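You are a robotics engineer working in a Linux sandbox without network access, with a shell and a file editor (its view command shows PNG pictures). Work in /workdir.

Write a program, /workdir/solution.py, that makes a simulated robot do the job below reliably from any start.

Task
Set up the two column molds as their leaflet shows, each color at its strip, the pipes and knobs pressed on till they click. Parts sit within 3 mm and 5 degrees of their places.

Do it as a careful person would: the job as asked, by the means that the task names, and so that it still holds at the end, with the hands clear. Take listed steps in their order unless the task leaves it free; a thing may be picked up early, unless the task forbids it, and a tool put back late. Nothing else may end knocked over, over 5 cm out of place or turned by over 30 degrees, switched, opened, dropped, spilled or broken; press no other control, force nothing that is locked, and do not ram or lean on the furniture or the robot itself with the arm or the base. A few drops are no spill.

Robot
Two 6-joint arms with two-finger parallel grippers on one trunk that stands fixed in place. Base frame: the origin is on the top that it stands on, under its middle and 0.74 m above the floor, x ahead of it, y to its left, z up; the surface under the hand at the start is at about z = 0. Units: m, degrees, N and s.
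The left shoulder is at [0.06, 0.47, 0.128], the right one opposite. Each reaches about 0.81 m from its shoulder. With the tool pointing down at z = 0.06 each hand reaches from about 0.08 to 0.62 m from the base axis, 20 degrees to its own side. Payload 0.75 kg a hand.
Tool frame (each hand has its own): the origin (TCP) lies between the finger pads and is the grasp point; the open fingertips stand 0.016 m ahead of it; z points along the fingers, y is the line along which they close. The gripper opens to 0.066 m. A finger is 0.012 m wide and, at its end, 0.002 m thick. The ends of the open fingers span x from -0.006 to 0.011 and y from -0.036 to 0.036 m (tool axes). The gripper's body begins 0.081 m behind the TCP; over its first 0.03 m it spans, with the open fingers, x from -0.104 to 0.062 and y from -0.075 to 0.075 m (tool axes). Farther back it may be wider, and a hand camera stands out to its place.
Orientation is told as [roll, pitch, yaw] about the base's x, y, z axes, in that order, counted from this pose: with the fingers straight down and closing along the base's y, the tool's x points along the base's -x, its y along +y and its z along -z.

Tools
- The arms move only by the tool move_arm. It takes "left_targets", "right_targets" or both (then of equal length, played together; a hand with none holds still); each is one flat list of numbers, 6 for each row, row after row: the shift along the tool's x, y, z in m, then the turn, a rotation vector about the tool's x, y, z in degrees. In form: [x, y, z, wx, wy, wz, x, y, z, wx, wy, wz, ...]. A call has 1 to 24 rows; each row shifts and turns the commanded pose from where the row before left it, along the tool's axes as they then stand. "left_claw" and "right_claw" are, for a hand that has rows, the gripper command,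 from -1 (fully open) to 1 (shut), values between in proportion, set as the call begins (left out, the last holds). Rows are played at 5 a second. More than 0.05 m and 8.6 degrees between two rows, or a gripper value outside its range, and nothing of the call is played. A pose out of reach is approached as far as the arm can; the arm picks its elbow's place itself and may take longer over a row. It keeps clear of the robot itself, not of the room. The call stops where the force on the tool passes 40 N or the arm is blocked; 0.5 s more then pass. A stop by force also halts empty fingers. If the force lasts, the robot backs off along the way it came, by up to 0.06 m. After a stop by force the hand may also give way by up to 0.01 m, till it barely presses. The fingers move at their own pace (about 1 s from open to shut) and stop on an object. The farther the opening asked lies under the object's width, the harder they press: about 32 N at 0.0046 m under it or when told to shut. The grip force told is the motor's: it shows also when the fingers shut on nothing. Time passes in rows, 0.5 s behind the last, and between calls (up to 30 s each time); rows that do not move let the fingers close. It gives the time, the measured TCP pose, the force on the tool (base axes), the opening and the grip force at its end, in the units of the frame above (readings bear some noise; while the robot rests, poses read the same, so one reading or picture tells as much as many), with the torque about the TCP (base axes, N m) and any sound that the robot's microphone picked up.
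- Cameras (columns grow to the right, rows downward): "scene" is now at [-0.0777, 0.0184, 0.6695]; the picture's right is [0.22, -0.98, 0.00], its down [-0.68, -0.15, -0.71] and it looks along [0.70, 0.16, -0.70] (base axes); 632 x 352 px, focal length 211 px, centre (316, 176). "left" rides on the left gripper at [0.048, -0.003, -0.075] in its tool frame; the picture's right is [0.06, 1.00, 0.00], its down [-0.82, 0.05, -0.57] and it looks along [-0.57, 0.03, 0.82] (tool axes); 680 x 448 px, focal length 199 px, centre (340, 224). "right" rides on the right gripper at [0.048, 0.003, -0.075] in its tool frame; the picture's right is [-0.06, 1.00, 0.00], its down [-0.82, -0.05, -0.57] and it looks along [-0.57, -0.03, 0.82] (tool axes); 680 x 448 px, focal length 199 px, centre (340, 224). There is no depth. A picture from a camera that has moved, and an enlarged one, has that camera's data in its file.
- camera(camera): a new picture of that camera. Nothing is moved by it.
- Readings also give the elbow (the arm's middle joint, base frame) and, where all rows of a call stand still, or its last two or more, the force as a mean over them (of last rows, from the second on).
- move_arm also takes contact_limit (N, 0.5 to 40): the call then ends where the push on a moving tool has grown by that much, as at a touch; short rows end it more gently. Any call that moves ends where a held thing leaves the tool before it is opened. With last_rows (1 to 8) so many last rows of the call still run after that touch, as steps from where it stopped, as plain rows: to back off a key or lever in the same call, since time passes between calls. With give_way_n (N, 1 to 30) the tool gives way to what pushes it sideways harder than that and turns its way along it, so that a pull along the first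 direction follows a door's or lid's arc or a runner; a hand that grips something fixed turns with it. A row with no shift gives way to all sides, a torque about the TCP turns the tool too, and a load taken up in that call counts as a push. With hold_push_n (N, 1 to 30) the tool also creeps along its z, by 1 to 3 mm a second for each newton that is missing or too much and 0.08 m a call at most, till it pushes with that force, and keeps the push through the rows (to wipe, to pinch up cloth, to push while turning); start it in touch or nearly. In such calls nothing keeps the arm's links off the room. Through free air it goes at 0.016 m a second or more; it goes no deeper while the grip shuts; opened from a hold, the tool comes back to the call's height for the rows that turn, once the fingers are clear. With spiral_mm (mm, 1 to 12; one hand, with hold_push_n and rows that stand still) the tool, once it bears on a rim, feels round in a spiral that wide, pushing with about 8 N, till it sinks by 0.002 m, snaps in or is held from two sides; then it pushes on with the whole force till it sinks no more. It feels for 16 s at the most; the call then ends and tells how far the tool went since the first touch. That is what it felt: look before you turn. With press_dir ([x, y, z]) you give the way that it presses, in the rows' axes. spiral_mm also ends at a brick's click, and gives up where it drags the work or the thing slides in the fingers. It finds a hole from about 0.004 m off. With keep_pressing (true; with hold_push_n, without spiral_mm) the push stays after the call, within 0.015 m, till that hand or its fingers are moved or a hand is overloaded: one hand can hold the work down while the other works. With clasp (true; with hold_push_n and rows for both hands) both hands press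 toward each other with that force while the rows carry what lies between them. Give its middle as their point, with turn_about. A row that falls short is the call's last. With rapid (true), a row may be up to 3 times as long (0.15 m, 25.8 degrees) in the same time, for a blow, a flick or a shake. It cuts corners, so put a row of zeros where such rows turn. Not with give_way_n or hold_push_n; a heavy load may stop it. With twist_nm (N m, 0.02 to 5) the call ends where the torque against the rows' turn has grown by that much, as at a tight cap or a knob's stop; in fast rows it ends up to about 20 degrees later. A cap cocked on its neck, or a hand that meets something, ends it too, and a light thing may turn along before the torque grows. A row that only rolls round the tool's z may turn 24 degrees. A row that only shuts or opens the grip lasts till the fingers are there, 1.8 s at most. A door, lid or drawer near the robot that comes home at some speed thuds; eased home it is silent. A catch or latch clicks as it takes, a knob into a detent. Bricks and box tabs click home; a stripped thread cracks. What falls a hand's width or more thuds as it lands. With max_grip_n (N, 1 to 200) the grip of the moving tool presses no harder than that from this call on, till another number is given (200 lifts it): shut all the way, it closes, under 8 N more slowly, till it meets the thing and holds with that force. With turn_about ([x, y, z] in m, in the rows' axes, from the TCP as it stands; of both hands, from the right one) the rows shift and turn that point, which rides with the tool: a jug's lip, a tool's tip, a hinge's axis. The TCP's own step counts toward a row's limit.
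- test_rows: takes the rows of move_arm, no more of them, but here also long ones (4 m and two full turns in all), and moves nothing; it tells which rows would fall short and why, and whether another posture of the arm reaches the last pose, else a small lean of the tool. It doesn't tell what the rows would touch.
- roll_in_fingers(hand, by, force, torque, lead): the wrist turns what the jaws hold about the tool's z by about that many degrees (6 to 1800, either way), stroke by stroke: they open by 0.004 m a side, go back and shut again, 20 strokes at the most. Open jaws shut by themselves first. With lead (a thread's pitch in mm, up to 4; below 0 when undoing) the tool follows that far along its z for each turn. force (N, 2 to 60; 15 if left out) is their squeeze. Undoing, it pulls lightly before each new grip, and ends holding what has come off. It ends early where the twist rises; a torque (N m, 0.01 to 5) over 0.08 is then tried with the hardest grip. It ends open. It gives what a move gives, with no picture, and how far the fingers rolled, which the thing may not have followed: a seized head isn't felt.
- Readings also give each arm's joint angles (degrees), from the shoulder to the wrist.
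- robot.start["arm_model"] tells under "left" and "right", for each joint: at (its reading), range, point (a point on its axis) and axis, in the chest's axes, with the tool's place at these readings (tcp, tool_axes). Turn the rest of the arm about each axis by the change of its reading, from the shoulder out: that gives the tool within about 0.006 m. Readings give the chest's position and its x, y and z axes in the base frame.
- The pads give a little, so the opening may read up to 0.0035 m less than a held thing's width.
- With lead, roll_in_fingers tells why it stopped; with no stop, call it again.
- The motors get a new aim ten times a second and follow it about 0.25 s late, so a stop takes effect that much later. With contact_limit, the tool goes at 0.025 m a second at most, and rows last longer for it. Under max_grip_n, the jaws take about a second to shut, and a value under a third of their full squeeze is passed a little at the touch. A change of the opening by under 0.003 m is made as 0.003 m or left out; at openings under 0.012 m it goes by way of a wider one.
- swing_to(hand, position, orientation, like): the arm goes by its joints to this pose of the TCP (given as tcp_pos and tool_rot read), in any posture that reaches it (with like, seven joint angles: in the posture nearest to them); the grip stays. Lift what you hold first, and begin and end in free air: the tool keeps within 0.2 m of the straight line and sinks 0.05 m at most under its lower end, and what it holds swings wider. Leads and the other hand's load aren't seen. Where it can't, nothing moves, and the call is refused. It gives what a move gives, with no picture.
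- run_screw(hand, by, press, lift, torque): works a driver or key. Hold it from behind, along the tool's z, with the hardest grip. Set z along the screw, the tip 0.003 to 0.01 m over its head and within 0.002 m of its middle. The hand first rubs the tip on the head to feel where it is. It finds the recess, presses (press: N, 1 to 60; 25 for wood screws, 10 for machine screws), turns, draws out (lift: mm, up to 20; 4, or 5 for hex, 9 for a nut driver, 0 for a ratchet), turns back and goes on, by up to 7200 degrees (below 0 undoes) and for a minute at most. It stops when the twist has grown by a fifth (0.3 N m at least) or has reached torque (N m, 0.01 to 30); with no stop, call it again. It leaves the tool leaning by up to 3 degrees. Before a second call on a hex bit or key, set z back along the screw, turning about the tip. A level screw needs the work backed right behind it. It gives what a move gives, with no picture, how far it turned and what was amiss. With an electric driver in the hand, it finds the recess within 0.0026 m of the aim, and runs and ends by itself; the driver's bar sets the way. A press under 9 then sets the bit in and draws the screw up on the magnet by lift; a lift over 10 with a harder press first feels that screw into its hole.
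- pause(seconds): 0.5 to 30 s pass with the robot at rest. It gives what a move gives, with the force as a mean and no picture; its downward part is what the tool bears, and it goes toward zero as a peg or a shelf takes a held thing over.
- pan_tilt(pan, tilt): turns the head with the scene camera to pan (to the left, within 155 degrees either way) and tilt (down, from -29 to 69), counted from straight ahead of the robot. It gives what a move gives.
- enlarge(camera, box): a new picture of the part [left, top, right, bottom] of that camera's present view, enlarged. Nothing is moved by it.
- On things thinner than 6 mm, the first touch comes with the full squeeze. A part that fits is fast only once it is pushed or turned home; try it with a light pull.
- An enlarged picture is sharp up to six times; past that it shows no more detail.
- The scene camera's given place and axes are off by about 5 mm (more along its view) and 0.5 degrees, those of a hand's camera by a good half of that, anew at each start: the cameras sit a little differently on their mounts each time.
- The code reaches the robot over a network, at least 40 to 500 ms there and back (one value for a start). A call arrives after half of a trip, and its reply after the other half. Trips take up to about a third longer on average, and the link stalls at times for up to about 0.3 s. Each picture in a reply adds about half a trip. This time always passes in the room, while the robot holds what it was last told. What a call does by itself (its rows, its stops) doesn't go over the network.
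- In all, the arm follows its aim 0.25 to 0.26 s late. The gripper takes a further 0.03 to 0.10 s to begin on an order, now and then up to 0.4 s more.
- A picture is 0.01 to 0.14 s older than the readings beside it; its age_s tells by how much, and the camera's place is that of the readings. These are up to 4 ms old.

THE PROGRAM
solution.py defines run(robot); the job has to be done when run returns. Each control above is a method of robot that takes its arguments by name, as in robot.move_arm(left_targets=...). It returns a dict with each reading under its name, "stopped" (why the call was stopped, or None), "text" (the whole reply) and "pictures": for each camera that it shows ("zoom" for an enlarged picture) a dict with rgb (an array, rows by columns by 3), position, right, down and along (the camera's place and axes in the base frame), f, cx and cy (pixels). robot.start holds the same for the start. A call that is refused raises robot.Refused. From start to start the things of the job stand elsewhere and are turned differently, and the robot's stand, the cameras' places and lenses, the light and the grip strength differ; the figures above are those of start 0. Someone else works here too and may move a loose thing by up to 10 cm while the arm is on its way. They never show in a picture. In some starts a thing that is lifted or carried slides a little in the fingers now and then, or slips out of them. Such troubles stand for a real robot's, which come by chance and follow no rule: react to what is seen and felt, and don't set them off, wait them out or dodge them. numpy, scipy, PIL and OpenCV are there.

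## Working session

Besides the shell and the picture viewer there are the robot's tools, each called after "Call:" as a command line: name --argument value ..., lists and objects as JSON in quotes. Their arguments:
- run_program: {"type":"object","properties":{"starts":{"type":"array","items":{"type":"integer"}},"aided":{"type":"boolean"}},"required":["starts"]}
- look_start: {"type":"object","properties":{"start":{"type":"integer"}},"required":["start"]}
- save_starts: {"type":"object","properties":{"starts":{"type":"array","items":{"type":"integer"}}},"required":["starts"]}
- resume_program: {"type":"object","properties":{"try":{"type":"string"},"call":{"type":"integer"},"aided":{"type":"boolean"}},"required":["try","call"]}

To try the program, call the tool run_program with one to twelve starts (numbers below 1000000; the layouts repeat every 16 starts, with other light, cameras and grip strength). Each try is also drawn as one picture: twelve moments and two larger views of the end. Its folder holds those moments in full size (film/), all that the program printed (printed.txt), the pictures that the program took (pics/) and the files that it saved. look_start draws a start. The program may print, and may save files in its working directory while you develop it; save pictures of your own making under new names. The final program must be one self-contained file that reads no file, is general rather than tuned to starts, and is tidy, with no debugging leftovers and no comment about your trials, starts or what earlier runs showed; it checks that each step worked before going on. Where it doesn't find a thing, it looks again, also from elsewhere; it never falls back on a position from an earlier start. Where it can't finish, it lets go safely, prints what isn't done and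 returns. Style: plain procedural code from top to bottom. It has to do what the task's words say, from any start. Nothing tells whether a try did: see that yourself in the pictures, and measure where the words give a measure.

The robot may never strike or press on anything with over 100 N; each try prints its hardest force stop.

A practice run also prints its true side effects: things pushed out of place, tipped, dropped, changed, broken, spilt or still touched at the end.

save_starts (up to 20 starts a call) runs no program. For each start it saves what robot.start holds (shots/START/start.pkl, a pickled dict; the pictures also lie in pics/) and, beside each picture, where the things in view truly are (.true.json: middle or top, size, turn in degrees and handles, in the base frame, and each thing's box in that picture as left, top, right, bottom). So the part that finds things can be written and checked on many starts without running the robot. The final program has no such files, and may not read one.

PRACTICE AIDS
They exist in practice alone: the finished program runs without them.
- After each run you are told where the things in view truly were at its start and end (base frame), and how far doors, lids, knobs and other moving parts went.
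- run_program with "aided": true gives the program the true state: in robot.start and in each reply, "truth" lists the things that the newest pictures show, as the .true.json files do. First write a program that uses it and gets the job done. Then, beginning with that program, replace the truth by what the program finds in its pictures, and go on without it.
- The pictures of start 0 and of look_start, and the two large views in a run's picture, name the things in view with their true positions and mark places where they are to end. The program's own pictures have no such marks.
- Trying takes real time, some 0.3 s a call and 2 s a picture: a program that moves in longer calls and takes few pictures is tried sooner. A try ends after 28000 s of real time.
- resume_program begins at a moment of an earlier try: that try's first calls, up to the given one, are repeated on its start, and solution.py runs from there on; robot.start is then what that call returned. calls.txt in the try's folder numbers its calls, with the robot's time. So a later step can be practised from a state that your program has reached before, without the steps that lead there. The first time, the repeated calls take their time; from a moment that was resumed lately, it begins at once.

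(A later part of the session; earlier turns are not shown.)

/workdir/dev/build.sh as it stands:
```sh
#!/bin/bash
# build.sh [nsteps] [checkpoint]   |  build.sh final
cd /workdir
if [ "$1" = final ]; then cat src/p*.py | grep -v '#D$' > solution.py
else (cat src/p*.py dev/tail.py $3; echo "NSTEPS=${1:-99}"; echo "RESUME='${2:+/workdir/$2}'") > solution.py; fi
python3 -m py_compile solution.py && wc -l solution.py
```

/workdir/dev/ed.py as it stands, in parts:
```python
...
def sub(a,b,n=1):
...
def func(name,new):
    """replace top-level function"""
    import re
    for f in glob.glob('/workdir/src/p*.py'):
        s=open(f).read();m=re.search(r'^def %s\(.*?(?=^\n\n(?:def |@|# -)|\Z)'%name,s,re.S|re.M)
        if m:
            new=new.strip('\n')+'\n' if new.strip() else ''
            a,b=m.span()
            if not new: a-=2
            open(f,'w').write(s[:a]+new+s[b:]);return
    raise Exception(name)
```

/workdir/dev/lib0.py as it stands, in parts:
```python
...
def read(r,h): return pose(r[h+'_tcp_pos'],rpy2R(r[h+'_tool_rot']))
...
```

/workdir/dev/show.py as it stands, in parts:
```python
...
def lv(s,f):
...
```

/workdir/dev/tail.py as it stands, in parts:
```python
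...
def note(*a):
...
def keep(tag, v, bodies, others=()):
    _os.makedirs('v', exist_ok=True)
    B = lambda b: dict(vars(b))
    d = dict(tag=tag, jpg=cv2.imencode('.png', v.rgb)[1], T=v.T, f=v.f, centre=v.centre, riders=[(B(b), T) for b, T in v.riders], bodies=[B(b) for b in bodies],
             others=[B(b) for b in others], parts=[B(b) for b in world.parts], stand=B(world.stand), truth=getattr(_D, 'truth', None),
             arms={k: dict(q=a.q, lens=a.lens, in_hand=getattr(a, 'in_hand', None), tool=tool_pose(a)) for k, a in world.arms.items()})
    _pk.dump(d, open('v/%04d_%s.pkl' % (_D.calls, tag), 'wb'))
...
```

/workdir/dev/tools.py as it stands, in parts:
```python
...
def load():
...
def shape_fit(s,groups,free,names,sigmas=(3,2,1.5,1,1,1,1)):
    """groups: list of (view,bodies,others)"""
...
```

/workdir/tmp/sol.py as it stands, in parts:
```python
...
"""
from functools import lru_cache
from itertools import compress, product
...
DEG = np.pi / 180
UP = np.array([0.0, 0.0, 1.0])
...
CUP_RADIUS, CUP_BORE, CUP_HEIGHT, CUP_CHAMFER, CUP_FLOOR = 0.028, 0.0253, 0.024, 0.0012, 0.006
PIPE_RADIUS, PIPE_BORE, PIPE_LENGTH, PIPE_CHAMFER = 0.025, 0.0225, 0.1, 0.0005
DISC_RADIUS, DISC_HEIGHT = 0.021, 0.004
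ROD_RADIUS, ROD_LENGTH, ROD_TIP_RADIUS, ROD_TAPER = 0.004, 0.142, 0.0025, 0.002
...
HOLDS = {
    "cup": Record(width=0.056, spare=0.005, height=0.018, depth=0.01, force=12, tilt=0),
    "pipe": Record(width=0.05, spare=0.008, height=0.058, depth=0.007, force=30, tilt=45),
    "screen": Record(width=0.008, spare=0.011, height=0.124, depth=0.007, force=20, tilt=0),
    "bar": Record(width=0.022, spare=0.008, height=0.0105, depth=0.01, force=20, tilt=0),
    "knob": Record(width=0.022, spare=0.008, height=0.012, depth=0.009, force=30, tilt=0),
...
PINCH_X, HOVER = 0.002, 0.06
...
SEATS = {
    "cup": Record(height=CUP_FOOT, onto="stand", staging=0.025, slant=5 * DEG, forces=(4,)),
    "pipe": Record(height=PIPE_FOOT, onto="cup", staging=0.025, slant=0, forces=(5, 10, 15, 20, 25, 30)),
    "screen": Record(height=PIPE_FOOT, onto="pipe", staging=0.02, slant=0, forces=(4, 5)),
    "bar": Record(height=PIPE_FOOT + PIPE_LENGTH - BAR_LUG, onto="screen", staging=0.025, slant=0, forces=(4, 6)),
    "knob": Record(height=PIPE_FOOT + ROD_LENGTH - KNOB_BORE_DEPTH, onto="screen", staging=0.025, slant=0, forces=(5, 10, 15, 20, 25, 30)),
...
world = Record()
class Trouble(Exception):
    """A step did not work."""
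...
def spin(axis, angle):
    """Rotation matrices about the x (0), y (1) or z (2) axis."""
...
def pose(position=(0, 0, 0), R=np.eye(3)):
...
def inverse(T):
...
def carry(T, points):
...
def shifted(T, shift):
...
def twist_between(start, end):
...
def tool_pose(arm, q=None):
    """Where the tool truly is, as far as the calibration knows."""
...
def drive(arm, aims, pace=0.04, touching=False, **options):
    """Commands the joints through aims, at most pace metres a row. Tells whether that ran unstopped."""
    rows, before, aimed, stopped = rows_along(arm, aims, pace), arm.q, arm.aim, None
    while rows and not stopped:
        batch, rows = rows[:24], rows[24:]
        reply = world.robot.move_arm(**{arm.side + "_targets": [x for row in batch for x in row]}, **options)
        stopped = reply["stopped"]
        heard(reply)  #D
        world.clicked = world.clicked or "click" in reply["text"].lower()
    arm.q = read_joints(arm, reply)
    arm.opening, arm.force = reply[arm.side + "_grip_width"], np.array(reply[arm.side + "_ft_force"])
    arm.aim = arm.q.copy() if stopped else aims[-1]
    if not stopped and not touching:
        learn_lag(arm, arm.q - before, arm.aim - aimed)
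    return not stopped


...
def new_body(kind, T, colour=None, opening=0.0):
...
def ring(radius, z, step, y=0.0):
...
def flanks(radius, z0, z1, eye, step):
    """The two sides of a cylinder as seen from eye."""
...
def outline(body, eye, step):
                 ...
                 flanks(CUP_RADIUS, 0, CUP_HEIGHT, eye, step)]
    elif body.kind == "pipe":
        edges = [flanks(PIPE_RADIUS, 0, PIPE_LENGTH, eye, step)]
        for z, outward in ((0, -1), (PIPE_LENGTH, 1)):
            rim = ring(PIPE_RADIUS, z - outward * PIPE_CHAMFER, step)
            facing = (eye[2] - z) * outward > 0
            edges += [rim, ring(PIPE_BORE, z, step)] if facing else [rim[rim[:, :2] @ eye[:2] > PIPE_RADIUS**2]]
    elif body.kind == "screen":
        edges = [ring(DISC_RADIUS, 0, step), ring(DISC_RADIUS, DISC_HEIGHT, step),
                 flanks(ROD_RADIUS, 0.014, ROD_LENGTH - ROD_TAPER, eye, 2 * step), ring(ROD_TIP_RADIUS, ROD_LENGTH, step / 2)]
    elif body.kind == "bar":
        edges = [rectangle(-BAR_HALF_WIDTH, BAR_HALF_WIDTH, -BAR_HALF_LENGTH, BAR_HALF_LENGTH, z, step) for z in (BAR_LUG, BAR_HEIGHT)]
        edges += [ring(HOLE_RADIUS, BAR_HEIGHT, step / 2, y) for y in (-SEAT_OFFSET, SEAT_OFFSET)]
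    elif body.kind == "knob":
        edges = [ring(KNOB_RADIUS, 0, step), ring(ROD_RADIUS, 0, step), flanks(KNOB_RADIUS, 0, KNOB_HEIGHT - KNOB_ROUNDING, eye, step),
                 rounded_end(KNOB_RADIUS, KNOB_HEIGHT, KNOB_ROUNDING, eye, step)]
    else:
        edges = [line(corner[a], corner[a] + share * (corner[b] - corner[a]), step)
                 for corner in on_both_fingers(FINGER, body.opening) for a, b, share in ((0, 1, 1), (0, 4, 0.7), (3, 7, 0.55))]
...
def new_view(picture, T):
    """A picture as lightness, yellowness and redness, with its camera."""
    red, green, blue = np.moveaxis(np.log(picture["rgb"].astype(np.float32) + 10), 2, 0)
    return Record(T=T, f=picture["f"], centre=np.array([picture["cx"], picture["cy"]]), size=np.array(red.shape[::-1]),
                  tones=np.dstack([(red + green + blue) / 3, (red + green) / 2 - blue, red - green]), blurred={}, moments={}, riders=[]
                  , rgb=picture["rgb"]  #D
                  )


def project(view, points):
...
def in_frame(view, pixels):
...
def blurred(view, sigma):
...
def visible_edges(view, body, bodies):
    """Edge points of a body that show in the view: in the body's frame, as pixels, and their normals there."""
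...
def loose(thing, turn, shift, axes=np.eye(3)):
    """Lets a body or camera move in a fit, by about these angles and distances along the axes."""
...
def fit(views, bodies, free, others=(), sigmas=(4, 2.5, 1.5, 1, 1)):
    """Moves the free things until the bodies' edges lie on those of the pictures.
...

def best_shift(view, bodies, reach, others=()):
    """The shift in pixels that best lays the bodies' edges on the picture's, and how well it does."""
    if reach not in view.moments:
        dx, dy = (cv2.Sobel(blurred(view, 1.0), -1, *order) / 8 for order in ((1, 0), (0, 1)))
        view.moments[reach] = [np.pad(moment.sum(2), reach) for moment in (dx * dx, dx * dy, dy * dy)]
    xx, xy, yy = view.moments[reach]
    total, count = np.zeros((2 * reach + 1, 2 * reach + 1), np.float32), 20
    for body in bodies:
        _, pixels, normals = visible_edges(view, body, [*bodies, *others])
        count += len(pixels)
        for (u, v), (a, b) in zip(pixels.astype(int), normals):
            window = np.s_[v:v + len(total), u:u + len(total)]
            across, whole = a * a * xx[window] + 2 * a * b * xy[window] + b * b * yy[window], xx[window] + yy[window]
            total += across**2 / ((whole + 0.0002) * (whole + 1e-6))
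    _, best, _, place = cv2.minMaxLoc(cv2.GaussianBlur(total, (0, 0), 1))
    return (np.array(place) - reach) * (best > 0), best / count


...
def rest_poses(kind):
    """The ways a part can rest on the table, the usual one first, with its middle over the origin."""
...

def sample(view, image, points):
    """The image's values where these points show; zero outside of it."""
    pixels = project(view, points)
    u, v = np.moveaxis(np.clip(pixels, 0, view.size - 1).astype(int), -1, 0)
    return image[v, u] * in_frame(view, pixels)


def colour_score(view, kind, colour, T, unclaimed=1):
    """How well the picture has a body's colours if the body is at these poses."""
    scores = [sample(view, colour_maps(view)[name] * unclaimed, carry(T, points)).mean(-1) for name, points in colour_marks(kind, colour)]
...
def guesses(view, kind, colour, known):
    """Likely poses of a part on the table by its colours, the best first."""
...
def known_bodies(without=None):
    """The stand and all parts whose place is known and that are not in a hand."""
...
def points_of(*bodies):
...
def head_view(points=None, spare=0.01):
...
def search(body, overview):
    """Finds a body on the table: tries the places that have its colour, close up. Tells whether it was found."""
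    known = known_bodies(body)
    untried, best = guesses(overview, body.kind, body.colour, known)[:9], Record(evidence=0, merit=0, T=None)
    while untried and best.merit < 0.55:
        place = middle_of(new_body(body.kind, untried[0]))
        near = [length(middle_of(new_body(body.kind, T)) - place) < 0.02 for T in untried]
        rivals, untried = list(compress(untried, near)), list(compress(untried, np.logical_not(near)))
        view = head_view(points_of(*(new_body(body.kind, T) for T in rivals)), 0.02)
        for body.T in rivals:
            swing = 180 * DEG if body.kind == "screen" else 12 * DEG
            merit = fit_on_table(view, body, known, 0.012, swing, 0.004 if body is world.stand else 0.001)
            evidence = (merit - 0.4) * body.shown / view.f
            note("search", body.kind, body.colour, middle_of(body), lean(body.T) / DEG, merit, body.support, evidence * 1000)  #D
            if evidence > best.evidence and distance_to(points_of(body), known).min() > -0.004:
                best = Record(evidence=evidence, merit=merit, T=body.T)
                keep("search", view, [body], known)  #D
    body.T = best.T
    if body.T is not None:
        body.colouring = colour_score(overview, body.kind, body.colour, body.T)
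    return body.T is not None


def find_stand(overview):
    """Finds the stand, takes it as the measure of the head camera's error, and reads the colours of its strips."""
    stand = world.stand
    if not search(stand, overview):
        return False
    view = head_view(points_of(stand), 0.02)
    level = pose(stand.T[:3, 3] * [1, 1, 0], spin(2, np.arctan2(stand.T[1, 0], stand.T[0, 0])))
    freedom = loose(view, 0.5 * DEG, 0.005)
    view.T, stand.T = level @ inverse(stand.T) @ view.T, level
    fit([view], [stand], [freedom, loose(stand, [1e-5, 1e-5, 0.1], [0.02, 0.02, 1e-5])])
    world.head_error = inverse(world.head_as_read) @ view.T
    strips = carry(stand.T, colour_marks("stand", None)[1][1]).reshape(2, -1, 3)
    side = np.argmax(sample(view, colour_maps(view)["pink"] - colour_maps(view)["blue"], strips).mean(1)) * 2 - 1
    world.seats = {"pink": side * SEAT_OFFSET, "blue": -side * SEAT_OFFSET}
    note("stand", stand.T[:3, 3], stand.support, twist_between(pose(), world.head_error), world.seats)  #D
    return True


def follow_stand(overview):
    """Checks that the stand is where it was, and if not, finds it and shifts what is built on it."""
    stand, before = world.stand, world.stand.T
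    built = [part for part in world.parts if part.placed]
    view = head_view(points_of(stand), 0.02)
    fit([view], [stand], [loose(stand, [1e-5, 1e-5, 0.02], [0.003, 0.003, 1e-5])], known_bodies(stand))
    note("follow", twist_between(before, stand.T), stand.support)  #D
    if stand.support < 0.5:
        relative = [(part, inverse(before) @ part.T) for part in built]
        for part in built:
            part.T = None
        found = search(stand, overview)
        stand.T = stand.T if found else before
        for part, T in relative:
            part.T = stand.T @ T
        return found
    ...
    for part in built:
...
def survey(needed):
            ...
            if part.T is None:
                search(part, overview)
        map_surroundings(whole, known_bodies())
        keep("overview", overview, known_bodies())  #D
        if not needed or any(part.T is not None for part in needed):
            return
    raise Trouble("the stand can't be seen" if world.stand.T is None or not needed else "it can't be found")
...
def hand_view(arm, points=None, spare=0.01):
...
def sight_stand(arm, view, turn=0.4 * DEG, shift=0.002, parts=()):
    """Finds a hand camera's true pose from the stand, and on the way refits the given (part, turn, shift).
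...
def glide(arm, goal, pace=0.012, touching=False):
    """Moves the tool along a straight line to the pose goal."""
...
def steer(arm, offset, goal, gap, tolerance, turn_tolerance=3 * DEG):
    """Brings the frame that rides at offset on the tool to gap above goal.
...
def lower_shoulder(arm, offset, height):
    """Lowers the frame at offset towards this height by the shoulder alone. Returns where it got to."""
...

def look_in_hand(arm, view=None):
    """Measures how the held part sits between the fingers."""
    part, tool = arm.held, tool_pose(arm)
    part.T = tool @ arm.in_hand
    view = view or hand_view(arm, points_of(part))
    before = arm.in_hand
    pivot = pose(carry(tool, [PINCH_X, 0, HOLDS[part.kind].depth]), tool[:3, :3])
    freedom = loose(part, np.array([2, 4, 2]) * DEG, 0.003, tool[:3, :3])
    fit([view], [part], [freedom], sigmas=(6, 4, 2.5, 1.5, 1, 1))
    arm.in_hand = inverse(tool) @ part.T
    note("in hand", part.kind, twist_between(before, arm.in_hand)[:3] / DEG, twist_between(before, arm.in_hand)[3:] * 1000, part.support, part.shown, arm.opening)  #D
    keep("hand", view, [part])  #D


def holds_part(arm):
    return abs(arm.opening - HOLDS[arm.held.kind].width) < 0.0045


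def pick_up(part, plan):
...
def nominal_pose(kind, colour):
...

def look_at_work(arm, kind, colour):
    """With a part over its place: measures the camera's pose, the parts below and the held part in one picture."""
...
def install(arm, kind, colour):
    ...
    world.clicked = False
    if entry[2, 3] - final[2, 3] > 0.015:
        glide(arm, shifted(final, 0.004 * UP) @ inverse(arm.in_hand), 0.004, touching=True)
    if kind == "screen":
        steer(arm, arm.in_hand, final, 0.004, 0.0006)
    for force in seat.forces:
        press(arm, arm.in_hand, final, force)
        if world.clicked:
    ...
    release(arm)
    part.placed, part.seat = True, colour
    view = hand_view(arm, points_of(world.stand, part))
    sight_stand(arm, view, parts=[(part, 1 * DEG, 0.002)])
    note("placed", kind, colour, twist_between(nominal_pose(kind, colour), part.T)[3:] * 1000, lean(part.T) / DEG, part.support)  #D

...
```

View /workdir/tmp/m.png

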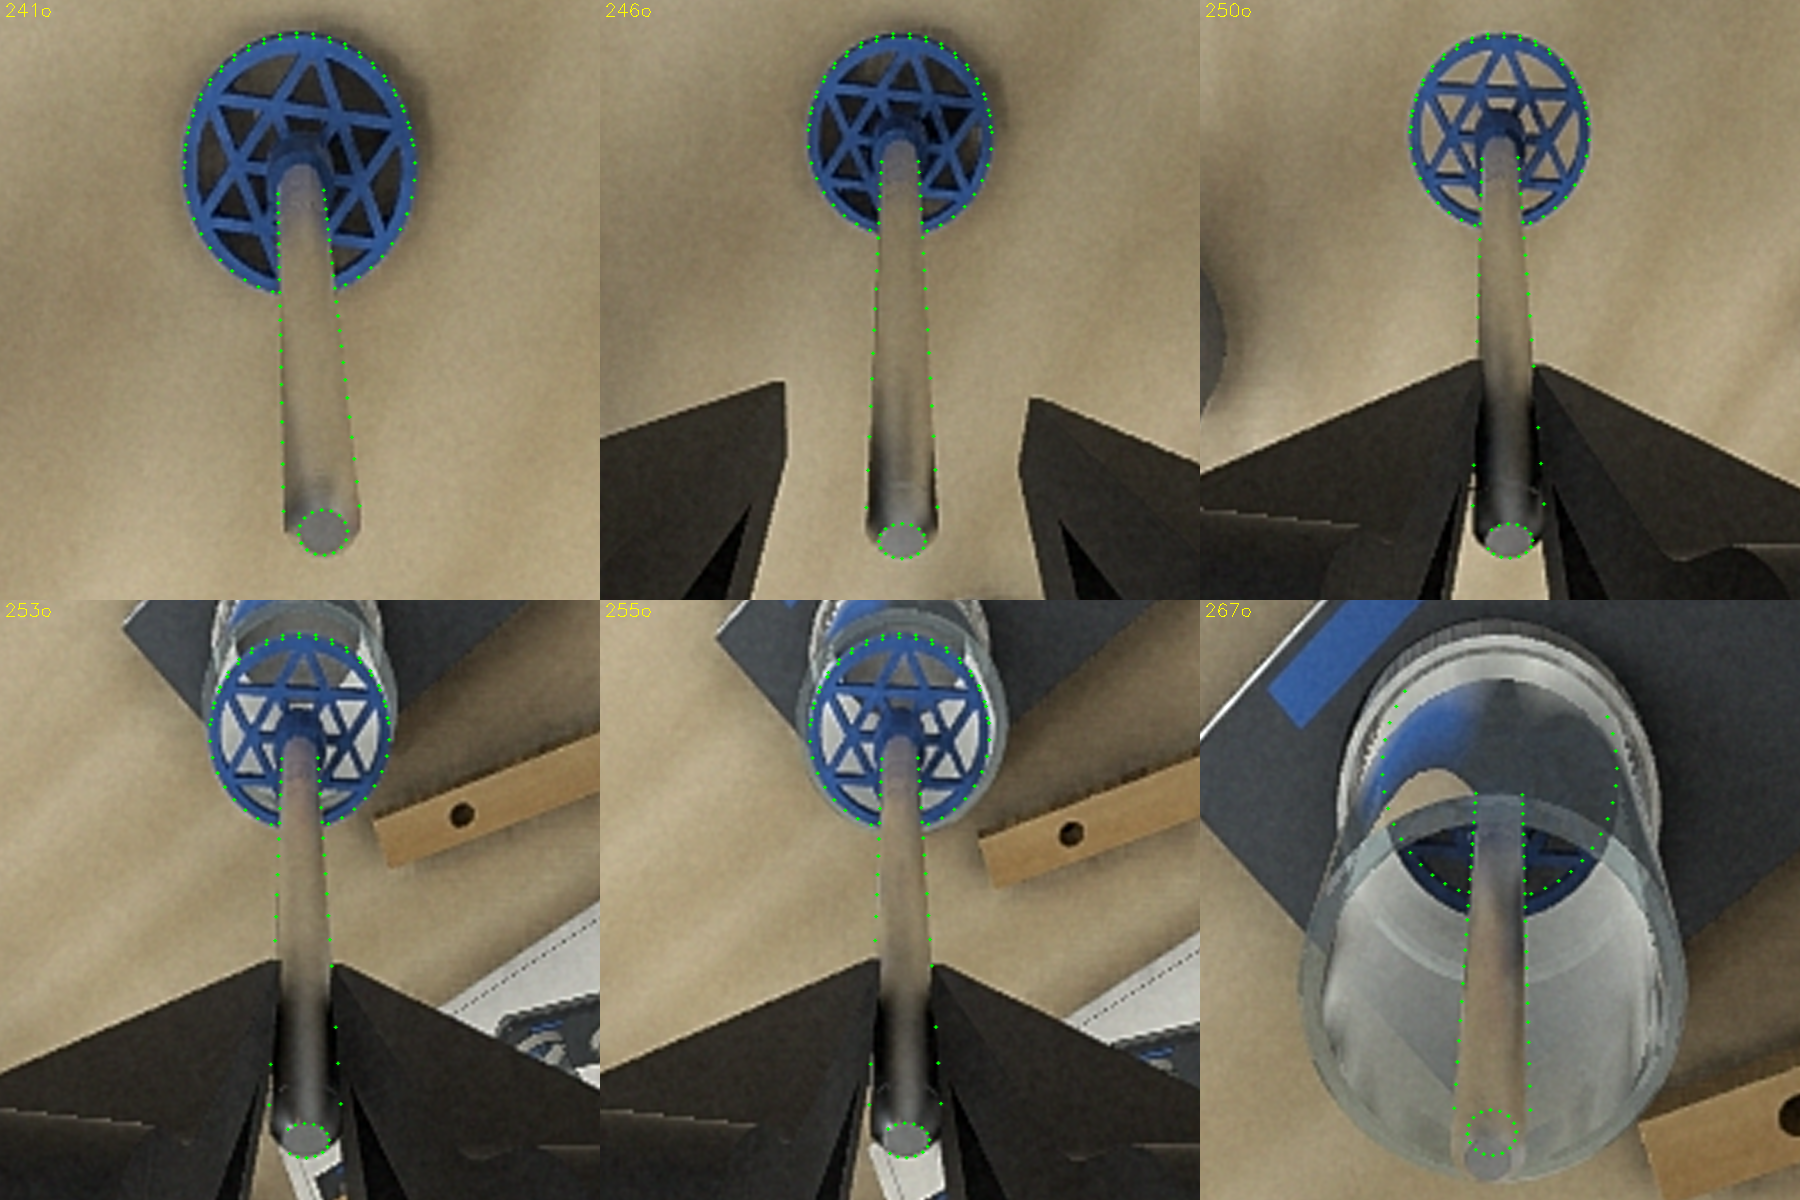

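```bash
cd /workdir && python3 - <<'E'
import sys;sys.path.insert(0,'dev')
from ed import *
sub('0.025, 0.0225, 0.1, 0.0005','0.025, 0.0224, 0.1, 0.0002')
sub('DISC_RADIUS, DISC_HEIGHT = 0.021, 0.004','DISC_RADIUS, DISC_HEIGHT = 0.0212, 0.0035')
sub('''        edges = [ring(DISC_RADIUS, 0, step), ring(DISC_RADIUS, DISC_HEIGHT, step),
                 flanks(ROD_RADIUS, 0.014, ROD_LENGTH - ROD_TAPER, eye, 2 * step), ring(ROD_TIP_RADIUS, ROD_LENGTH, step / 2)]
''','''        bare = PIPE_LENGTH if body.placed else 0.014
        edges = [flanks(ROD_RADIUS, bare, ROD_LENGTH - ROD_TAPER, eye, step * (1 if body.placed else 2)), ring(ROD_TIP_RADIUS, ROD_LENGTH, step / 2)]
        if not body.placed:
            edges.append(ring(DISC_RADIUS, 0, step))
            edges[-1][(edges[-1][:, :2] @ eye[:2] < DISC_RADIUS**2) == (eye[2] > 0), 2] = DISC_HEIGHT
''')
sub('''world.clicked or "click" in reply["text"].lower()''','''world.clicked or bool(re.search("heard:.*(snap|click)", reply["text"]))''')
sub('from functools','import re\nfrom functools')
sub('blurred={}, moments={}, riders=[]','blurred={}, riders=[]')
func('best_shift','''
def gradient_moments(view):
    if not hasattr(view, "moments"):
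        dx, dy = (cv2.Sobel(blurred(view, 1.0), -1, *order) / 8 for order in ((1, 0), (0, 1)))
        view.moments = [moment.sum(2) for moment in (dx * dx, dx * dy, dy * dy)]
    return view.moments


def edge_likeness(xx, xy, yy, a, b):
    """From 0 to 1, how much these gradient moments look like an edge with the normal (a, b)."""
    return (a * a * xx + 2 * a * b * xy + b * b * yy) ** 2 / ((xx + yy + 0.0002) * (xx + yy + 1e-6))


def edge_scores(view, body, poses, others=()):
    """For each of many poses near the body's own, about how many of its edge points would lie on an edge."""
    points, _, normals = visible_edges(view, body, [body, *others])
    moments = sample(view, np.dstack(gradient_moments(view)), carry(poses, points))
    return edge_likeness(*np.moveaxis(moments, -1, 0), *normals.T).sum(-1)


def best_shift(view, bodies, reach, others=()):
    """The shift in pixels that best lays the bodies' edges on the picture's, and how well it does."""
    moments = [np.pad(moment, reach) for moment in gradient_moments(view)]
    total, count = np.zeros((2 * reach + 1, 2 * reach + 1), np.float32), 20
    for body in bodies:
        _, pixels, normals = visible_edges(view, body, [*bodies, *others])
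        count += len(pixels)
        for (u, v), normal in zip(pixels.astype(int), normals):
            total += edge_likeness(*(moment[v:v + len(total), u:u + len(total)] for moment in moments), *normal)
    _, best, _, place = cv2.minMaxLoc(cv2.GaussianBlur(total, (0, 0), 1))
    return (np.array(place) - reach) * (best > 0), best / count
''')
func('sample','''
def sample(view, image, points):
    """The image's values where these points show; zero outside of it."""
    pixels = project(view, points)
    u, v = np.moveaxis(np.clip(pixels, 0, view.size - 1).astype(int), -1, 0)
    values = image[v, u]
    values[~in_frame(view, pixels)] = 0
    return values
''')
func('look_in_hand','''
def look_in_hand(arm, view=None):
    """Measures how the held part sits between the fingers, where it may have slid or swung."""
    part, tool, before = arm.held, tool_pose(arm), arm.in_hand
    part.T = tool @ before
    view = view or hand_view(arm, points_of(part), 0.015)
    pinch = pose([PINCH_X, 0, HOLDS[part.kind].depth])
    swings, x, z = (grid.ravel() for grid in np.meshgrid(np.arange(-12, 12.1, 1.5) * DEG, *[np.linspace(-0.009, 0.009, 19)] * 2))
    poses = tool @ pinch @ pose(np.c_[x, 0 * x, z], spin(1, swings)) @ inverse(pinch) @ before
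    fits = []
    for bonus, part.T in ((0.05, part.T), (0, poses[edge_scores(view, part, poses).argmax()])):
        fit([view], [part], [loose(part, np.array([1, 3, 2]) * DEG, 0.002, tool[:3, :3])], sigmas=(2.5, 1.5, 1, 1))
        fits.append((part.support + bonus, part.T))
    part.support, part.T = max(fits, key=lambda entry: entry[0])
    arm.in_hand = inverse(tool) @ part.T
    note("in hand", part.kind, twist_between(before, arm.in_hand)[:3] / DEG, twist_between(before, arm.in_hand)[3:] * 1000, [f[0] for f in fits], part.shown, arm.opening)  #D
    keep("hand", view, [part])  #D
''')
func('look_at_work','''
def locate_rod(screen, view):
    """Finds where a screen's rod stands in its pipe."""
    x, y = (grid.ravel() for grid in np.meshgrid(*[np.linspace(-0.003, 0.003, 25)] * 2))
    nominal = nominal_pose("screen", screen.seat)
    poses, others = shifted(nominal, np.c_[x, y, 0 * x]), known_bodies(screen)
    screen.views = screen.views[-3:] + [view]
    scores = sum(edge_scores(view, screen, poses, others) for view in screen.views)
    screen.T = poses[(scores - 0.5 * np.hypot(x, y) / 0.001).argmax()]
    fit(screen.views, [screen], [loose(screen, 1e-5, [0.0005, 0.0005, 1e-5])], others, sigmas=(1.5, 1, 1))
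    note("rod", screen.seat, (screen.T[:3, 3] - nominal[:3, 3]) * 1000, screen.shown, screen.support)  #D
    keep("rod", view, [screen], others)  #D


def look_at_work(arm, kind, colour):
    """With a part over its place: measures the camera's pose, the parts below and the held part in one picture."""
    below = [part for part in world.parts if part.placed and part.kind == SEATS[kind].onto and colour in (part.seat, None)]
    arm.held.T = tool_pose(arm) @ arm.in_hand
    view = hand_view(arm, points_of(world.stand, arm.held, *below))
    rims = [part for part in world.parts if part.placed and part.kind in ("cup", "pipe")]
    for part in rims:
        part.T = nominal_pose(part.kind, part.seat)
    if not sight_stand(arm, view, parts=[(part, 0.1 * DEG, [0.0005, 0.0005, 0.0001]) for part in rims]):
        raise Trouble("the stand was not where it had been seen")
    look_in_hand(arm, view)
    view.riders[1] = (new_body(kind, None), inverse(arm.lens) @ arm.in_hand)
    for part in below:
        if part.kind == "screen":
            locate_rod(part, view)
''')
sub('''    if entry[2, 3] - final[2, 3] > 0.015:
        glide(arm, shifted(final, 0.004 * UP) @ inverse(arm.in_hand), 0.004, touching=True)
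    if kind == "screen":
        steer(arm, arm.in_hand, final, 0.004, 0.0006)
    for force''','''    if entry[2, 3] - final[2, 3] > 0.015:
        glide(arm, shifted(final, 0.004 * UP) @ inverse(arm.in_hand), 0.004, touching=True)
    if kind == "screen":
        steer(arm, arm.in_hand, final, 0.004, 0.0006)
    note("lowered", (lower_shoulder(arm, arm.in_hand, final[2, 3] - 0.001) - final[2, 3]) * 1000, arm.force)  #D
    for force''')
sub('''    part.placed, part.seat = True, colour
    view = hand_view(arm, points_of(world.stand, part))
    sight_stand(arm, view, parts=[(part, 1 * DEG, 0.002)])
''','''    part.placed, part.seat, part.views = True, colour, []
    part.T = nominal_pose(kind, colour)
    view = hand_view(arm, points_of(world.stand, part))
    sight_stand(arm, view, parts=[(part, 0.5 * DEG, 0.002)] * (kind != "screen"))
    if kind == "screen":
        locate_rod(part, view)
''')
sub('slant=5 * DEG, forces=(4,))','slant=5 * DEG, forces=())')
sub('slant=0, forces=(4, 5))','slant=0, forces=())')
sub('staging=0.025, slant=0, forces=(4, 6))','staging=0.04, slant=0, forces=())')
sub('onto="screen", staging=0.025,','onto="screen", staging=0.04,')
sub('''    view = head_view(points_of(stand), 0.02)
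    fit([view], [stand], [loose(stand, [1e-5''','''    view = head_view(points_of(stand), 0.02)
    fit([view], [stand], [loose(stand, [1e-5''')
sub('''    untried, best = guesses(overview, body.kind, body.colour, known)[:9], Record''','''    untried, best = [body.T] * (body.T is not None) + guesses(overview, body.kind, body.colour, known)[:9], Record''')
sub('''                part.T = None
        for part in lying:
            if part.T is None:
                search(part, overview)
''','''                search(part, overview)
        for part in lying:
            if part.T is None:
                search(part, overview)
''')
s=open('dev/tail.py').read()
s=s.replace("B = lambda b: dict(vars(b))","B = lambda b: {k: x for k, x in vars(b).items() if k != 'views'}")
open('dev/tail.py','w').write(s)
E
dev/build.sh 9 runs/015_start5/cp_screen_blue.pkl
```

```text
1607 solution.py
```

Call:
resume_program --try "015_start5" --call 233 --aided true

```text
start 5: the program ran to its end; ended at 410 s after 81 calls; force stops 0; side effects: none; picture: runs/016_start5/film.png
truly, at the start (base frame, m): pipe end cup middle [0.335, 0.248, 0.012], turned -157.0 degrees; pink flower screen middle [0.266, 0.149, 0.071], turned -15.0 degrees; pipe end cup middle [0.26, -0.125, 0.012], turned -130.0 degrees; blue star screen middle [0.125, 0.113, 0.071], turned 162.0 degrees; wooden guide bar middle [0.471, 0.107, 0.008], turned 71.0 degrees; clear mold pipe middle [0.46, 0.33, 0.025], turned 178.0 degrees; pink pull knob middle [0.266, 0.068, 0.01], turned -2.0 degrees; clear mold pipe middle [0.377, -0.08, 0.025], turned -8.0 degrees; blue pull knob middle [0.199, -0.034, 0.01], turned 166.0 degrees; column mold stand middle [0.365, 0.1, 0.011], turned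 -90.0 degrees; heart block middle [0.375, -0.2, 0.014], turned -93.0 degrees; letter n block middle [0.305, -0.2, 0.014], turned -94.0 degrees; letter o block middle [0.375, -0.255, 0.014], turned -87.0 degrees; letter p block middle [0.305, -0.255, 0.014], turned -85.0 degrees; column mold leaflet middle [0.629, 0.1, 0.133], turned -90.0 degrees; red clamp nut middle [0.27, -0.35, 0.007], turned 0.0 degrees
truly, at the end (base frame, m): pipe end cup middle [0.366, 0.054, 0.024], turned -159.0 degrees; pink flower screen middle [0.366, 0.145, 0.089], turned 0.0 degrees; pipe end cup middle [0.366, 0.145, 0.024], turned 111.0 degrees; blue star screen middle [0.367, 0.054, 0.089], turned -174.0 degrees; wooden guide bar middle [0.471, 0.107, 0.008], turned 71.0 degrees; clear mold pipe middle [0.366, 0.145, 0.068], turned 43.0 degrees; pink pull knob middle [0.266, 0.068, 0.01], turned -2.0 degrees; clear mold pipe middle [0.366, 0.054, 0.068], turned -146.0 degrees; blue pull knob middle [0.199, -0.034, 0.01], turned 166.0 degrees; embosser bed middle [0.365, -0.39, 0.022], turned -90.0 degrees; clamp frame middle [0.47, -0.39, 0.005], turned -90.0 degrees; red clamp nut middle [0.27, -0.43, 0.007], turned 0.0 degrees; embosser leaflet middle [0.629, -0.39, 0.133], turned -90.0 degrees; red clamp nut middle [0.27, -0.35, 0.007], turned 0.0 degrees; letter o block middle [0.375, -0.255, 0.014], turned -87.0 degrees; letter p block middle [0.305, -0.255, 0.014], turned -85.0 degrees
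EXC Trouble("it can't be reached")
```

```bash
cd /workdir && cut -c1-170 runs/016_start5/log.txt | grep -v "^ \|sight"; python3 dev/show.py 016 2 1.2 314 313
```

```text
233 ==== STEP (screen blue) clock 0 real 132
238 follow [0.000 -0.000 -0.000 0.000 0.000 -0.000] 0.97
238 plan screen blue left -7.50 0.091 True
241 look screen [-0.030 -0.061 -0.207] [0.079 -0.356 0.417] 1.00 1.00 103
243 look screen [0.032 -0.029 0.231] [-0.009 -0.009 0.124] 0.99 0.99 95
243   steer [-1.4 0.4 0.4] [0.201 -0.156] 6.57
244   steer [-0.72 0.31 0.13] [0.08 -0.77] 1.76
246 look screen [-0.052 0.034 -0.334] [-0.116 -0.463 -0.225] 0.99 0.99 85
246   steer [-1.0 -0.1 -0.1] [-0.474 0.193] 5.27
247   steer [-0.75 -0.10 -0.11] [-0.542 -0.358] 0.93
248 gripped 0.006 [0.11 -0.60 0.10] [-1.5 -0.9 1.1]
250 in hand screen [0.025 0.132 -0.012] [-0.504 -0.097 -0.422] (1.04 0.99) 78 0.006
253 in hand screen [-0.084 -0.002 0.041] [0.012 0.140 -0.115] (1.01 0.96) 78 0.006
254 ==== STEP (in screenblue) clock 334.00 real 150
255 in hand screen [0.060 0.084 -0.030] [0.008 -0.060 0.275] (1.04 0.97) 77 0.006
255   steer [-0.8 -1.2 0.4] [0.62 -0.55] -2.42
256   steer [-0.60 -0.85 0.45] [0.120 0.311] 2.84
257   steer [-0.53 -0.87 0.06] [0.79 -0.50] 3.19
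258   steer [-0.7 -0.9 -0.1] [1.0 -0.3] 5.28
259   steer [-0.6 -0.9 -0.1] [0.78 -0.29] 5.74
260 entry screen 0 -2.25 [0.8 -1.8] [0.5 -1.2 2.6]
262 in hand screen [-0.103 -0.227 0.050] [-0.143 0.151 -0.395] (1.02 0.99) 78 0.006
262   steer [-0.57 -0.60 0.19] [0.023 0.118] 10.59
263   steer [-0.529 -0.338 0.167] [-1.2 0.3] 9.86
264   steer [-0.61 -0.46 0.16] [1.0 0.2] 7.04
265   steer [-0.595 -0.398 0.094] [0.39 0.61] 3.88
266 entry screen 1 8.12 [0.176 -0.393] [1.6 -2.8 1.9]
267   steer [-0.55 -0.80 -0.10] [2.6 -3.2] 0.527
268   steer [-0.234 -0.514 -0.106] [0.9 -1.7] 1.36
269   steer [-0.212 -0.491 -0.106] [0.7 -1.5] 1.64
270   steer [0.199 -0.139 0.177] [-0.9 1.3] 3.52
271   steer [-0.204 -0.287 0.163] [0.5 -2.0] 1.61
272   steer [0.066 -0.324 0.175] [0.74 -0.32] 1.70
273 lowered 1.95 [-0.3 1.2 1.8]
277 rod blue [2.6 -0.9 -0.0] 44 1.00
277 placed screen blue [2.6 -0.9 -0.0] 0.000 1.00
277 ==== STEP (screen pink) clock 363.30 real 175
281 follow [0.000 -0.000 -0.000 0.000 -0.000 -0.000] 0.96
281 plan screen pink left 0.00 0.001 True
284 look screen [-0.034 -0.006 -0.088] [-0.304 -0.535 0.590] 0.95 0.95 103
286 look screen [-0.011 -0.081 0.106] [0.212 -0.220 0.560] 0.93 0.93 92
286   steer [-1.0 -0.3 0.2] [-0.237 0.173] 5.41
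287   steer [-0.72 -0.15 -0.00] [0.08 -0.63] 1.44
289 look screen [-0.030 0.043 -0.233] [-0.041 0.033 -0.227] 1.00 1.00 84
289   steer [-0.9 -0.3 -0.2] [-1.3 0.0] 6.04
290   steer [-0.71 -0.17 -0.03] [-0.050 -0.065] 0.99
291 gripped 0.006 [0.223 -0.548 0.027] [-1.3 -0.6 1.0]
293 in hand screen [-0.096 0.017 -0.004] [-0.77 0.17 -0.41] (1.01 0.85) 80 0.006
296 in hand screen [-0.162 -0.362 -0.010] [0.5 0.0 -2.1] (0.99 0.95) 76 0.006
297 ==== STEP (in screenpink) clock 387.40 real 192
298 in hand screen [0.046 -0.127 0.003] [0.01 -0.09 -0.62] (1.00 0.95) 75 0.006
298   steer [-0.9 -0.9 0.3] [0.414 -0.096] 6.85
299 entry screen 0 8.00 [-0.45 0.77] [-2.4 2.1 -1.7]
300   steer [-0.295 -0.322 -0.030] [1.4 -1.6] 1.13
301   steer [-0.190 -0.205 -0.106] [0.2 -1.1] 2.96
302   steer [-0.013 0.002 -0.116] [-0.78 0.42] 4.58
303   steer [-0.040 -0.033 -0.174] [0.4 -0.9] 3.82
304   steer [-0.104 0.040 -0.296] [0.83 -0.56] 4.00
305 lowered 1.37 [-3.2 3.5 -1.0]
309 rod pink [0.6 -1.6 -0.0] 44 1.00
309 placed screen pink [0.6 -1.6 -0.0] 0.000 1.00
309 ==== STEP (bar None) clock 405.30 real 208
313 follow [0.000 -0.000 0.000 0.000 0.000 0.000] 0.96
313 lost bar tan 0.406 0.565
314 search bar tan [0.478 0.111 0.007] 0.010 0.531 0.84 20.90
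314 search bar tan [0.478 0.111 0.007] 0.006 0.527 0.84 20.20
314 search bar tan [0.480 0.116 0.011] 89.98 0.396 0.577 -0.642
314 search bar tan [0.481 0.112 0.008] 179.99 0.581 0.81 24.72
314 EXC Traceback (most recent call last):
<run_path>.Trouble: it can't be reached

314 END clock 408.60 real 218
```

```bash
cd /workdir && python3 - <<'E'
import sys;sys.path.insert(0,'dev')
from ed import *
sub('''            evidence = (merit - 0.4) * body.shown / view.f
''','''            usual = abs(body.T[2, 2] - rest_poses(body.kind)[0][2, 2]) < 0.1
            evidence = (merit - 0.4) * body.shown / view.f * (1 if usual or getattr(body, "fell", False) else 0.4)
''')
E
dev/build.sh 9 runs/016_start5/cp_bar_None.pkl
```

```text
1608 solution.py
```

Call:
resume_program --try "016_start5" --call 309 --aided true

```text
start 5: the program ran to its end; ended at 539 s after 110 calls; force stops 0; side effects: none; picture: runs/017_start5/film.png
truly, at the start (base frame, m): pipe end cup middle [0.335, 0.248, 0.012], turned -157.0 degrees; pink flower screen middle [0.266, 0.149, 0.071], turned -15.0 degrees; pipe end cup middle [0.26, -0.125, 0.012], turned -130.0 degrees; blue star screen middle [0.125, 0.113, 0.071], turned 162.0 degrees; wooden guide bar middle [0.471, 0.107, 0.008], turned 71.0 degrees; clear mold pipe middle [0.46, 0.33, 0.025], turned 178.0 degrees; pink pull knob middle [0.266, 0.068, 0.01], turned -2.0 degrees; clear mold pipe middle [0.377, -0.08, 0.025], turned -8.0 degrees; blue pull knob middle [0.199, -0.034, 0.01], turned 166.0 degrees; column mold stand middle [0.365, 0.1, 0.011], turned -90.0 degrees; heart block middle [0.375, -0.2, 0.014], turned -93.0 degrees; letter n block middle [0.305, -0.2, 0.014], turned -94.0 degrees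; letter o block middle [0.375, -0.255, 0.014], turned -87.0 degrees; letter p block middle [0.305, -0.255, 0.014], turned -85.0 degrees; column mold leaflet middle [0.629, 0.1, 0.133], turned -90.0 degrees; red clamp nut middle [0.27, -0.35, 0.007], turned 0.0 degrees
truly, at the end (base frame, m): pipe end cup middle [0.366, 0.054, 0.024], turned -158.0 degrees; pink flower screen middle [0.365, 0.145, 0.089], turned 0.0 degrees; pipe end cup middle [0.366, 0.146, 0.024], turned 111.0 degrees; blue star screen middle [0.367, 0.054, 0.089], turned -174.0 degrees; wooden guide bar middle [0.367, 0.099, 0.121], turned 91.0 degrees; clear mold pipe middle [0.366, 0.146, 0.068], turned 43.0 degrees; pink pull knob middle [0.365, 0.145, 0.158], turned 104.0 degrees; clear mold pipe middle [0.366, 0.054, 0.068], turned -146.0 degrees; blue pull knob middle [0.367, 0.054, 0.158], turned 139.0 degrees; embosser bed middle [0.365, -0.39, 0.022], turned -90.0 degrees; clamp frame middle [0.47, -0.39, 0.005], turned -90.0 degrees; red clamp nut middle [0.27, -0.43, 0.007], turned 0.0 degrees; embosser leaflet middle [0.629, -0.39, 0.133], turned -90.0 degrees; red clamp nut middle [0.27, -0.35, 0.007], turned 0.0 degrees; letter o block middle [0.375, -0.255, 0.014], turned -87.0 degrees; letter p block middle [0.305, -0.255, 0.014], turned -85.0 degrees
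```

```bash
cd /workdir && cut -c1-170 runs/017_start5/log.txt | grep -v "steer\|sight"; grep -c steer runs/017_start5/log.txt
```

```text
309 ==== STEP (bar None) clock 0 real 67
313 follow [0.000 -0.000 -0.000 0.000 0.000 0.000] 0.95
313 lost bar tan 0.408 0.565
314 search bar tan [0.478 0.111 0.007] 0.006 0.513 0.81 17.97
314 search bar tan [0.478 0.111 0.007] 0.002 0.516 0.82 18.42
314 search bar tan [0.479 0.112 0.011] 89.97 0.491 0.677 6.19
314 search bar tan [0.481 0.112 0.007] 179.99 0.552 0.77 8.33
315 search bar tan [0.498 0.169 0.007] 0.002 0.269 0.404 -23.51
315 search bar tan [0.502 0.156 0.011] 90.00 0.293 0.401 -7.75
315 search bar tan [0.501 0.169 0.008] 179.99 0.413 0.561 0.76
316 search bar tan [0.513 0.196 0.007] 0.002 0.189 0.436 -36.98
317 search bar tan [0.490 0.139 0.008] 179.99 0.462 0.650 3.29
317 plan bar None left 0.00 1.21 True
320 look bar [-0.006 0.011 -0.026] [-0.68 -0.43 0.33] 0.98 0.98 202
322 look bar [0.037 -0.005 -0.044] [-0.198 -0.438 0.023] 0.98 0.98 228
325 look bar [-0.042 0.027 -0.004] [0.041 0.171 0.028] 0.97 0.97 237
327 gripped 0.021 [-0.075 0.018 0.168] [-0.7 -0.4 1.2]
329 in hand bar [0.074 0.107 -0.245] [1.1 -0.2 0.6] (1.03 0.98) 235 0.021
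332 in hand bar [0.358 -0.025 0.022] [0.398 -0.086 -0.347] (1.03 0.98) 245 0.021
332 rod pink [0.6 -1.6 -0.0] 44 1.00
332 rod blue [2.6 -0.9 -0.0] 44 1.00
333 ==== STEP (in barNone) clock 430.50 real 87
334 in hand bar [0.446 -0.109 0.022] [0.087 -0.154 -0.029] (1.02 0.97) 243 0.021
334 rod pink [0.6 -1.6 -0.0] 44 1.00
334 rod blue [2.6 -0.9 -0.0] 44 1.00
336 entry bar 0 6.57 [0.091 0.592] [-3.9 3.8 -1.2]
338 lowered -1.44 [-2.1 2.0 1.0]
342 placed bar None [1.2 -0.4 -1.4] 0.069 0.95
342 ==== STEP (knob blue) clock 442.50 real 100
346 follow [0.000 -0.000 0.000 0.000 0.000 -0.000] 0.97
346 plan knob blue left 0.00 0.026 True
350 look knob [0.0 -0.1 -5.0] [0.09 -0.65 -0.85] 0.98 0.98 62
352 look knob [0.003 -0.049 -0.013] [0.3 -0.6 -1.0] 1.00 1.00 58
355 look knob [0.016 -0.035 0.054] [0.021 0.012 0.152] 1.00 1.00 57
357 gripped 0.021 [0.156 0.319 -0.133] [1.3 0.4 2.1]
359 in hand knob [-0.0 -1.8 -0.0] [0.20 -0.09 -0.74] (1.05 1.00) 48 0.021
362 in hand knob [-0.103 -0.403 -0.014] [0.053 -0.026 -0.284] (1.05 1.00) 48 0.021
362 rod blue [1.2 0.2 0.0] 66 0.82
363 ==== STEP (in knobblue) clock 470.50 real 122
364 in hand knob [0.178 0.316 0.021] [0.046 -0.003 0.184] (1.03 0.98) 48 0.021
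364 rod blue [1.2 0.3 -0.0] 28 1.00
366 entry knob 0 -3.12 [0.5 1.0] [-2.4 1.9 -0.4]
368 in hand knob [-0.027 0.237 -0.002] [-0.055 0.023 0.063] (1.05 1.00) 48 0.021
368 rod blue [1.2 0.3 -0.0] 34 0.94
372 entry knob 1 3.14 [0.396 0.076] [1.0 -1.4 1.9]
373 lowered 1.03 [-4.9 7.4 -3.3]
374   press 5 [0.450 0.321 0.070] [0.179 0.382 -0.236] [3.9 -6.6 13.8] False
375   press 10 [0.083 0.056 0.037] [-0.45 0.83 -0.22] [3.6 -3.5 17.5] False
376   press 15 [0.152 0.062 0.037] [-0.5 1.1 -0.5] [0.6 -0.1 20.3] False
377 HEARD heard: snap
377   press 20 [0.238 0.248 -0.037] [-1.1 0.7 -2.9] [2.7 -2.8 25.9] True
381 placed knob blue [0.3 0.3 -1.5] 0.171 0.88
381 ==== STEP (knob pink) clock 491.40 real 149
386 follow [0.000 -0.000 0.000 0.000 0.000 0.000] 0.97
386 plan knob pink left 0.00 0.301 True
390 look knob [-0.0 -0.0 3.9] [0.502 -0.449 -0.281] 0.94 0.94 62
392 look knob [-0.012 -0.008 0.334] [-1.0 -0.1 -1.2] 1.00 1.00 58
395 look knob [-0.020 -0.017 -0.005] [0.359 0.108 0.179] 1.00 1.00 58
397 gripped 0.021 [-0.276 -0.227 0.196] [0.003 -0.226 0.294]
399 in hand knob [-0.3 -1.2 -0.0] [-0.3 -0.0 -1.1] (0.99 0.94) 52 0.021
402 in hand knob [-0.1 -1.2 -0.0] [0.111 0.027 -0.514] (1.03 0.96) 57 0.021
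402 rod pink [0.5 -1.6 0.0] 63 0.98
403 ==== STEP (in knobpink) clock 522.20 real 172
404 in hand knob [0.095 0.406 0.012] [0.033 -0.005 0.060] (0.99 0.93) 54 0.021
404 rod pink [-0.1 -1.2 0.0] 33 1.00
407 entry knob 0 3.63 [0.090 -0.005] [0.7 -0.7 1.7]
408 lowered 1.09 [-2.1 2.4 2.1]
409   press 5 [0.361 0.462 0.183] [0.69 0.47 0.13] [3.4 -3.9 12.4] False
410   press 10 [0.233 0.261 0.152] [0.372 0.450 -0.182] [1.4 -1.4 17.0] False
411 HEARD heard: snap
411   press 15 [0.195 0.192 -0.031] [-0.3 0.6 -1.4] [2.2 -2.8 22.3] True
415 placed knob pink [-0.1 -0.7 -1.1] 0.196 1.00
419 follow [-0.000 -0.000 0.000 0.000 0.000 0.000] 0.97
419 END clock 538.80 real 191
23
```

View /workdir/runs/017_start5/film.png

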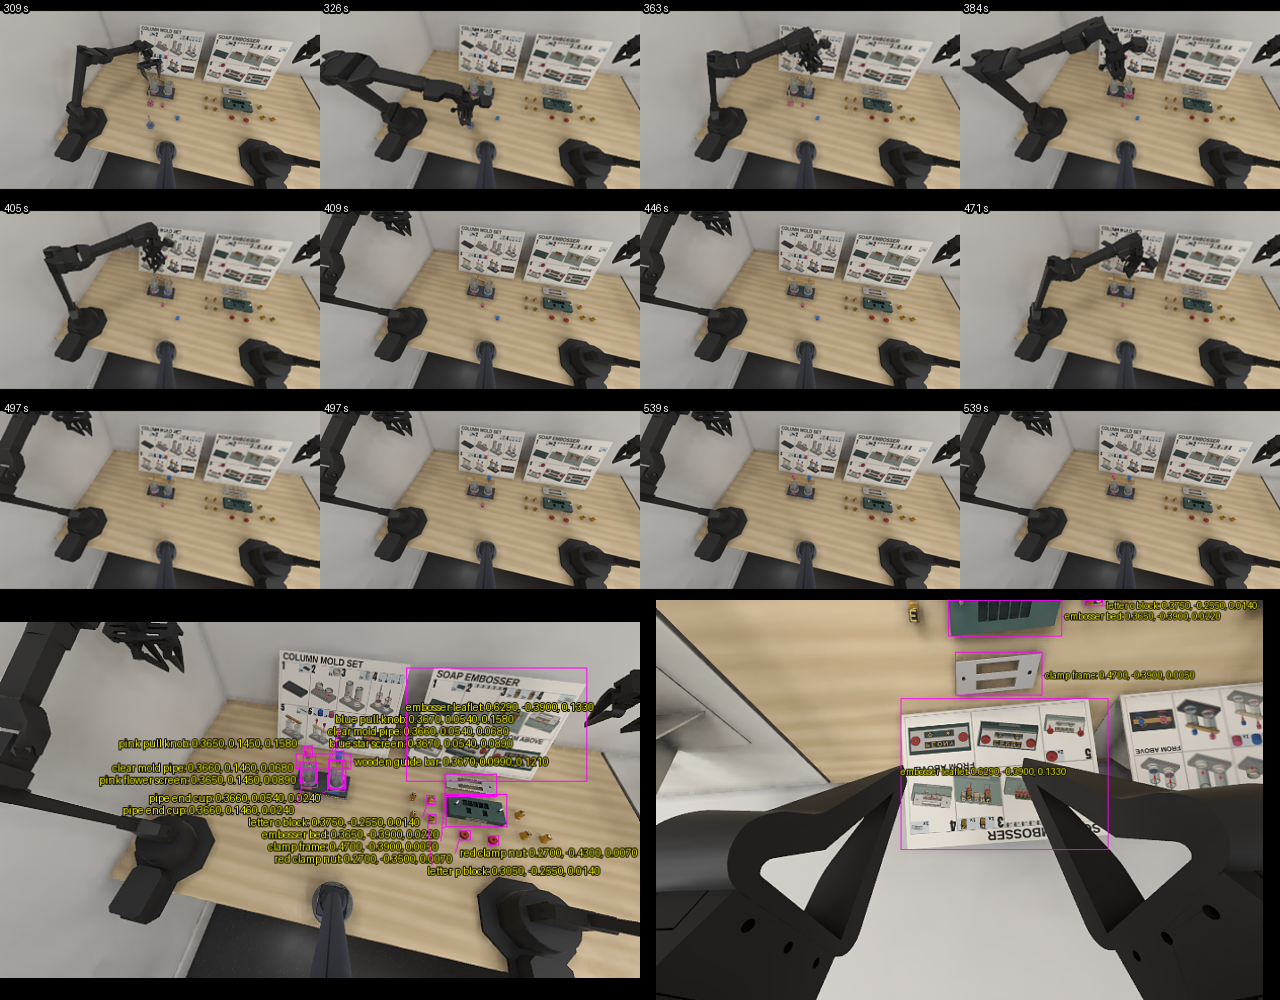

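```bash
cd /workdir
python3 - <<'E'
import sys;sys.path.insert(0,'dev')
from show import *
s=load();D=s.DEG
s.SEAT_OFFSET=0.046
G=[];F=[]
for c in (320,322,325):
    f=sorted(glob.glob(f'runs/017*/v/{c:04d}_*'))[0]
    v,b,o,d=lv(s,f)
    p=b[0];G.append((v,[p],o));F.append(s.loose(p,[.1*D,.1*D,3*D],0.003))
shape_fit(s,G,F,['BAR_HALF_WIDTH','BAR_HALF_LENGTH','BAR_LUG','HOLE_RADIUS'],sigmas=(2,1.5,1,1,1,1))
for f in F: print(f.thing.T[:3,3]*1000)
G=[];F=[]
for c in (350,352,355,390,392,395):
    f=sorted(glob.glob(f'runs/017*/v/{c:04d}_*'))[0]
    v,b,o,d=lv(s,f)
    p=b[0];G.append((v,[p],o));F.append(s.loose(p,[.1*D,.1*D,3*D],[0.003,.003,.0005]))
shape_fit(s,G,F,['KNOB_RADIUS','KNOB_ROUNDING'],sigmas=(2,1.5,1,1,1,1))
for f in F: print(f.thing.T[:3,3]*1000)
E
python3 dev/show.py 017 3 0.9 325 332 342 362 364 415r
```

```text
med 0.129 {'BAR_HALF_WIDTH': 10.96, 'BAR_HALF_LENGTH': 79.67, 'BAR_LUG': 3.5, 'HOLE_RADIUS': 4.9}
[477.377 111.022   0.591]
[477.175 110.558   0.459]
[477.232 110.774   0.523]
med 0.173 {'KNOB_RADIUS': 10.93, 'KNOB_ROUNDING': 1.96}
[205.295 -31.517  -1.111]
[205.447 -32.03   -1.673]
[205.455 -31.981  -1.471]
[272.442  71.057  -0.688]
[271.57   71.043  -1.311]
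[272.003  71.195  -1.023]
```

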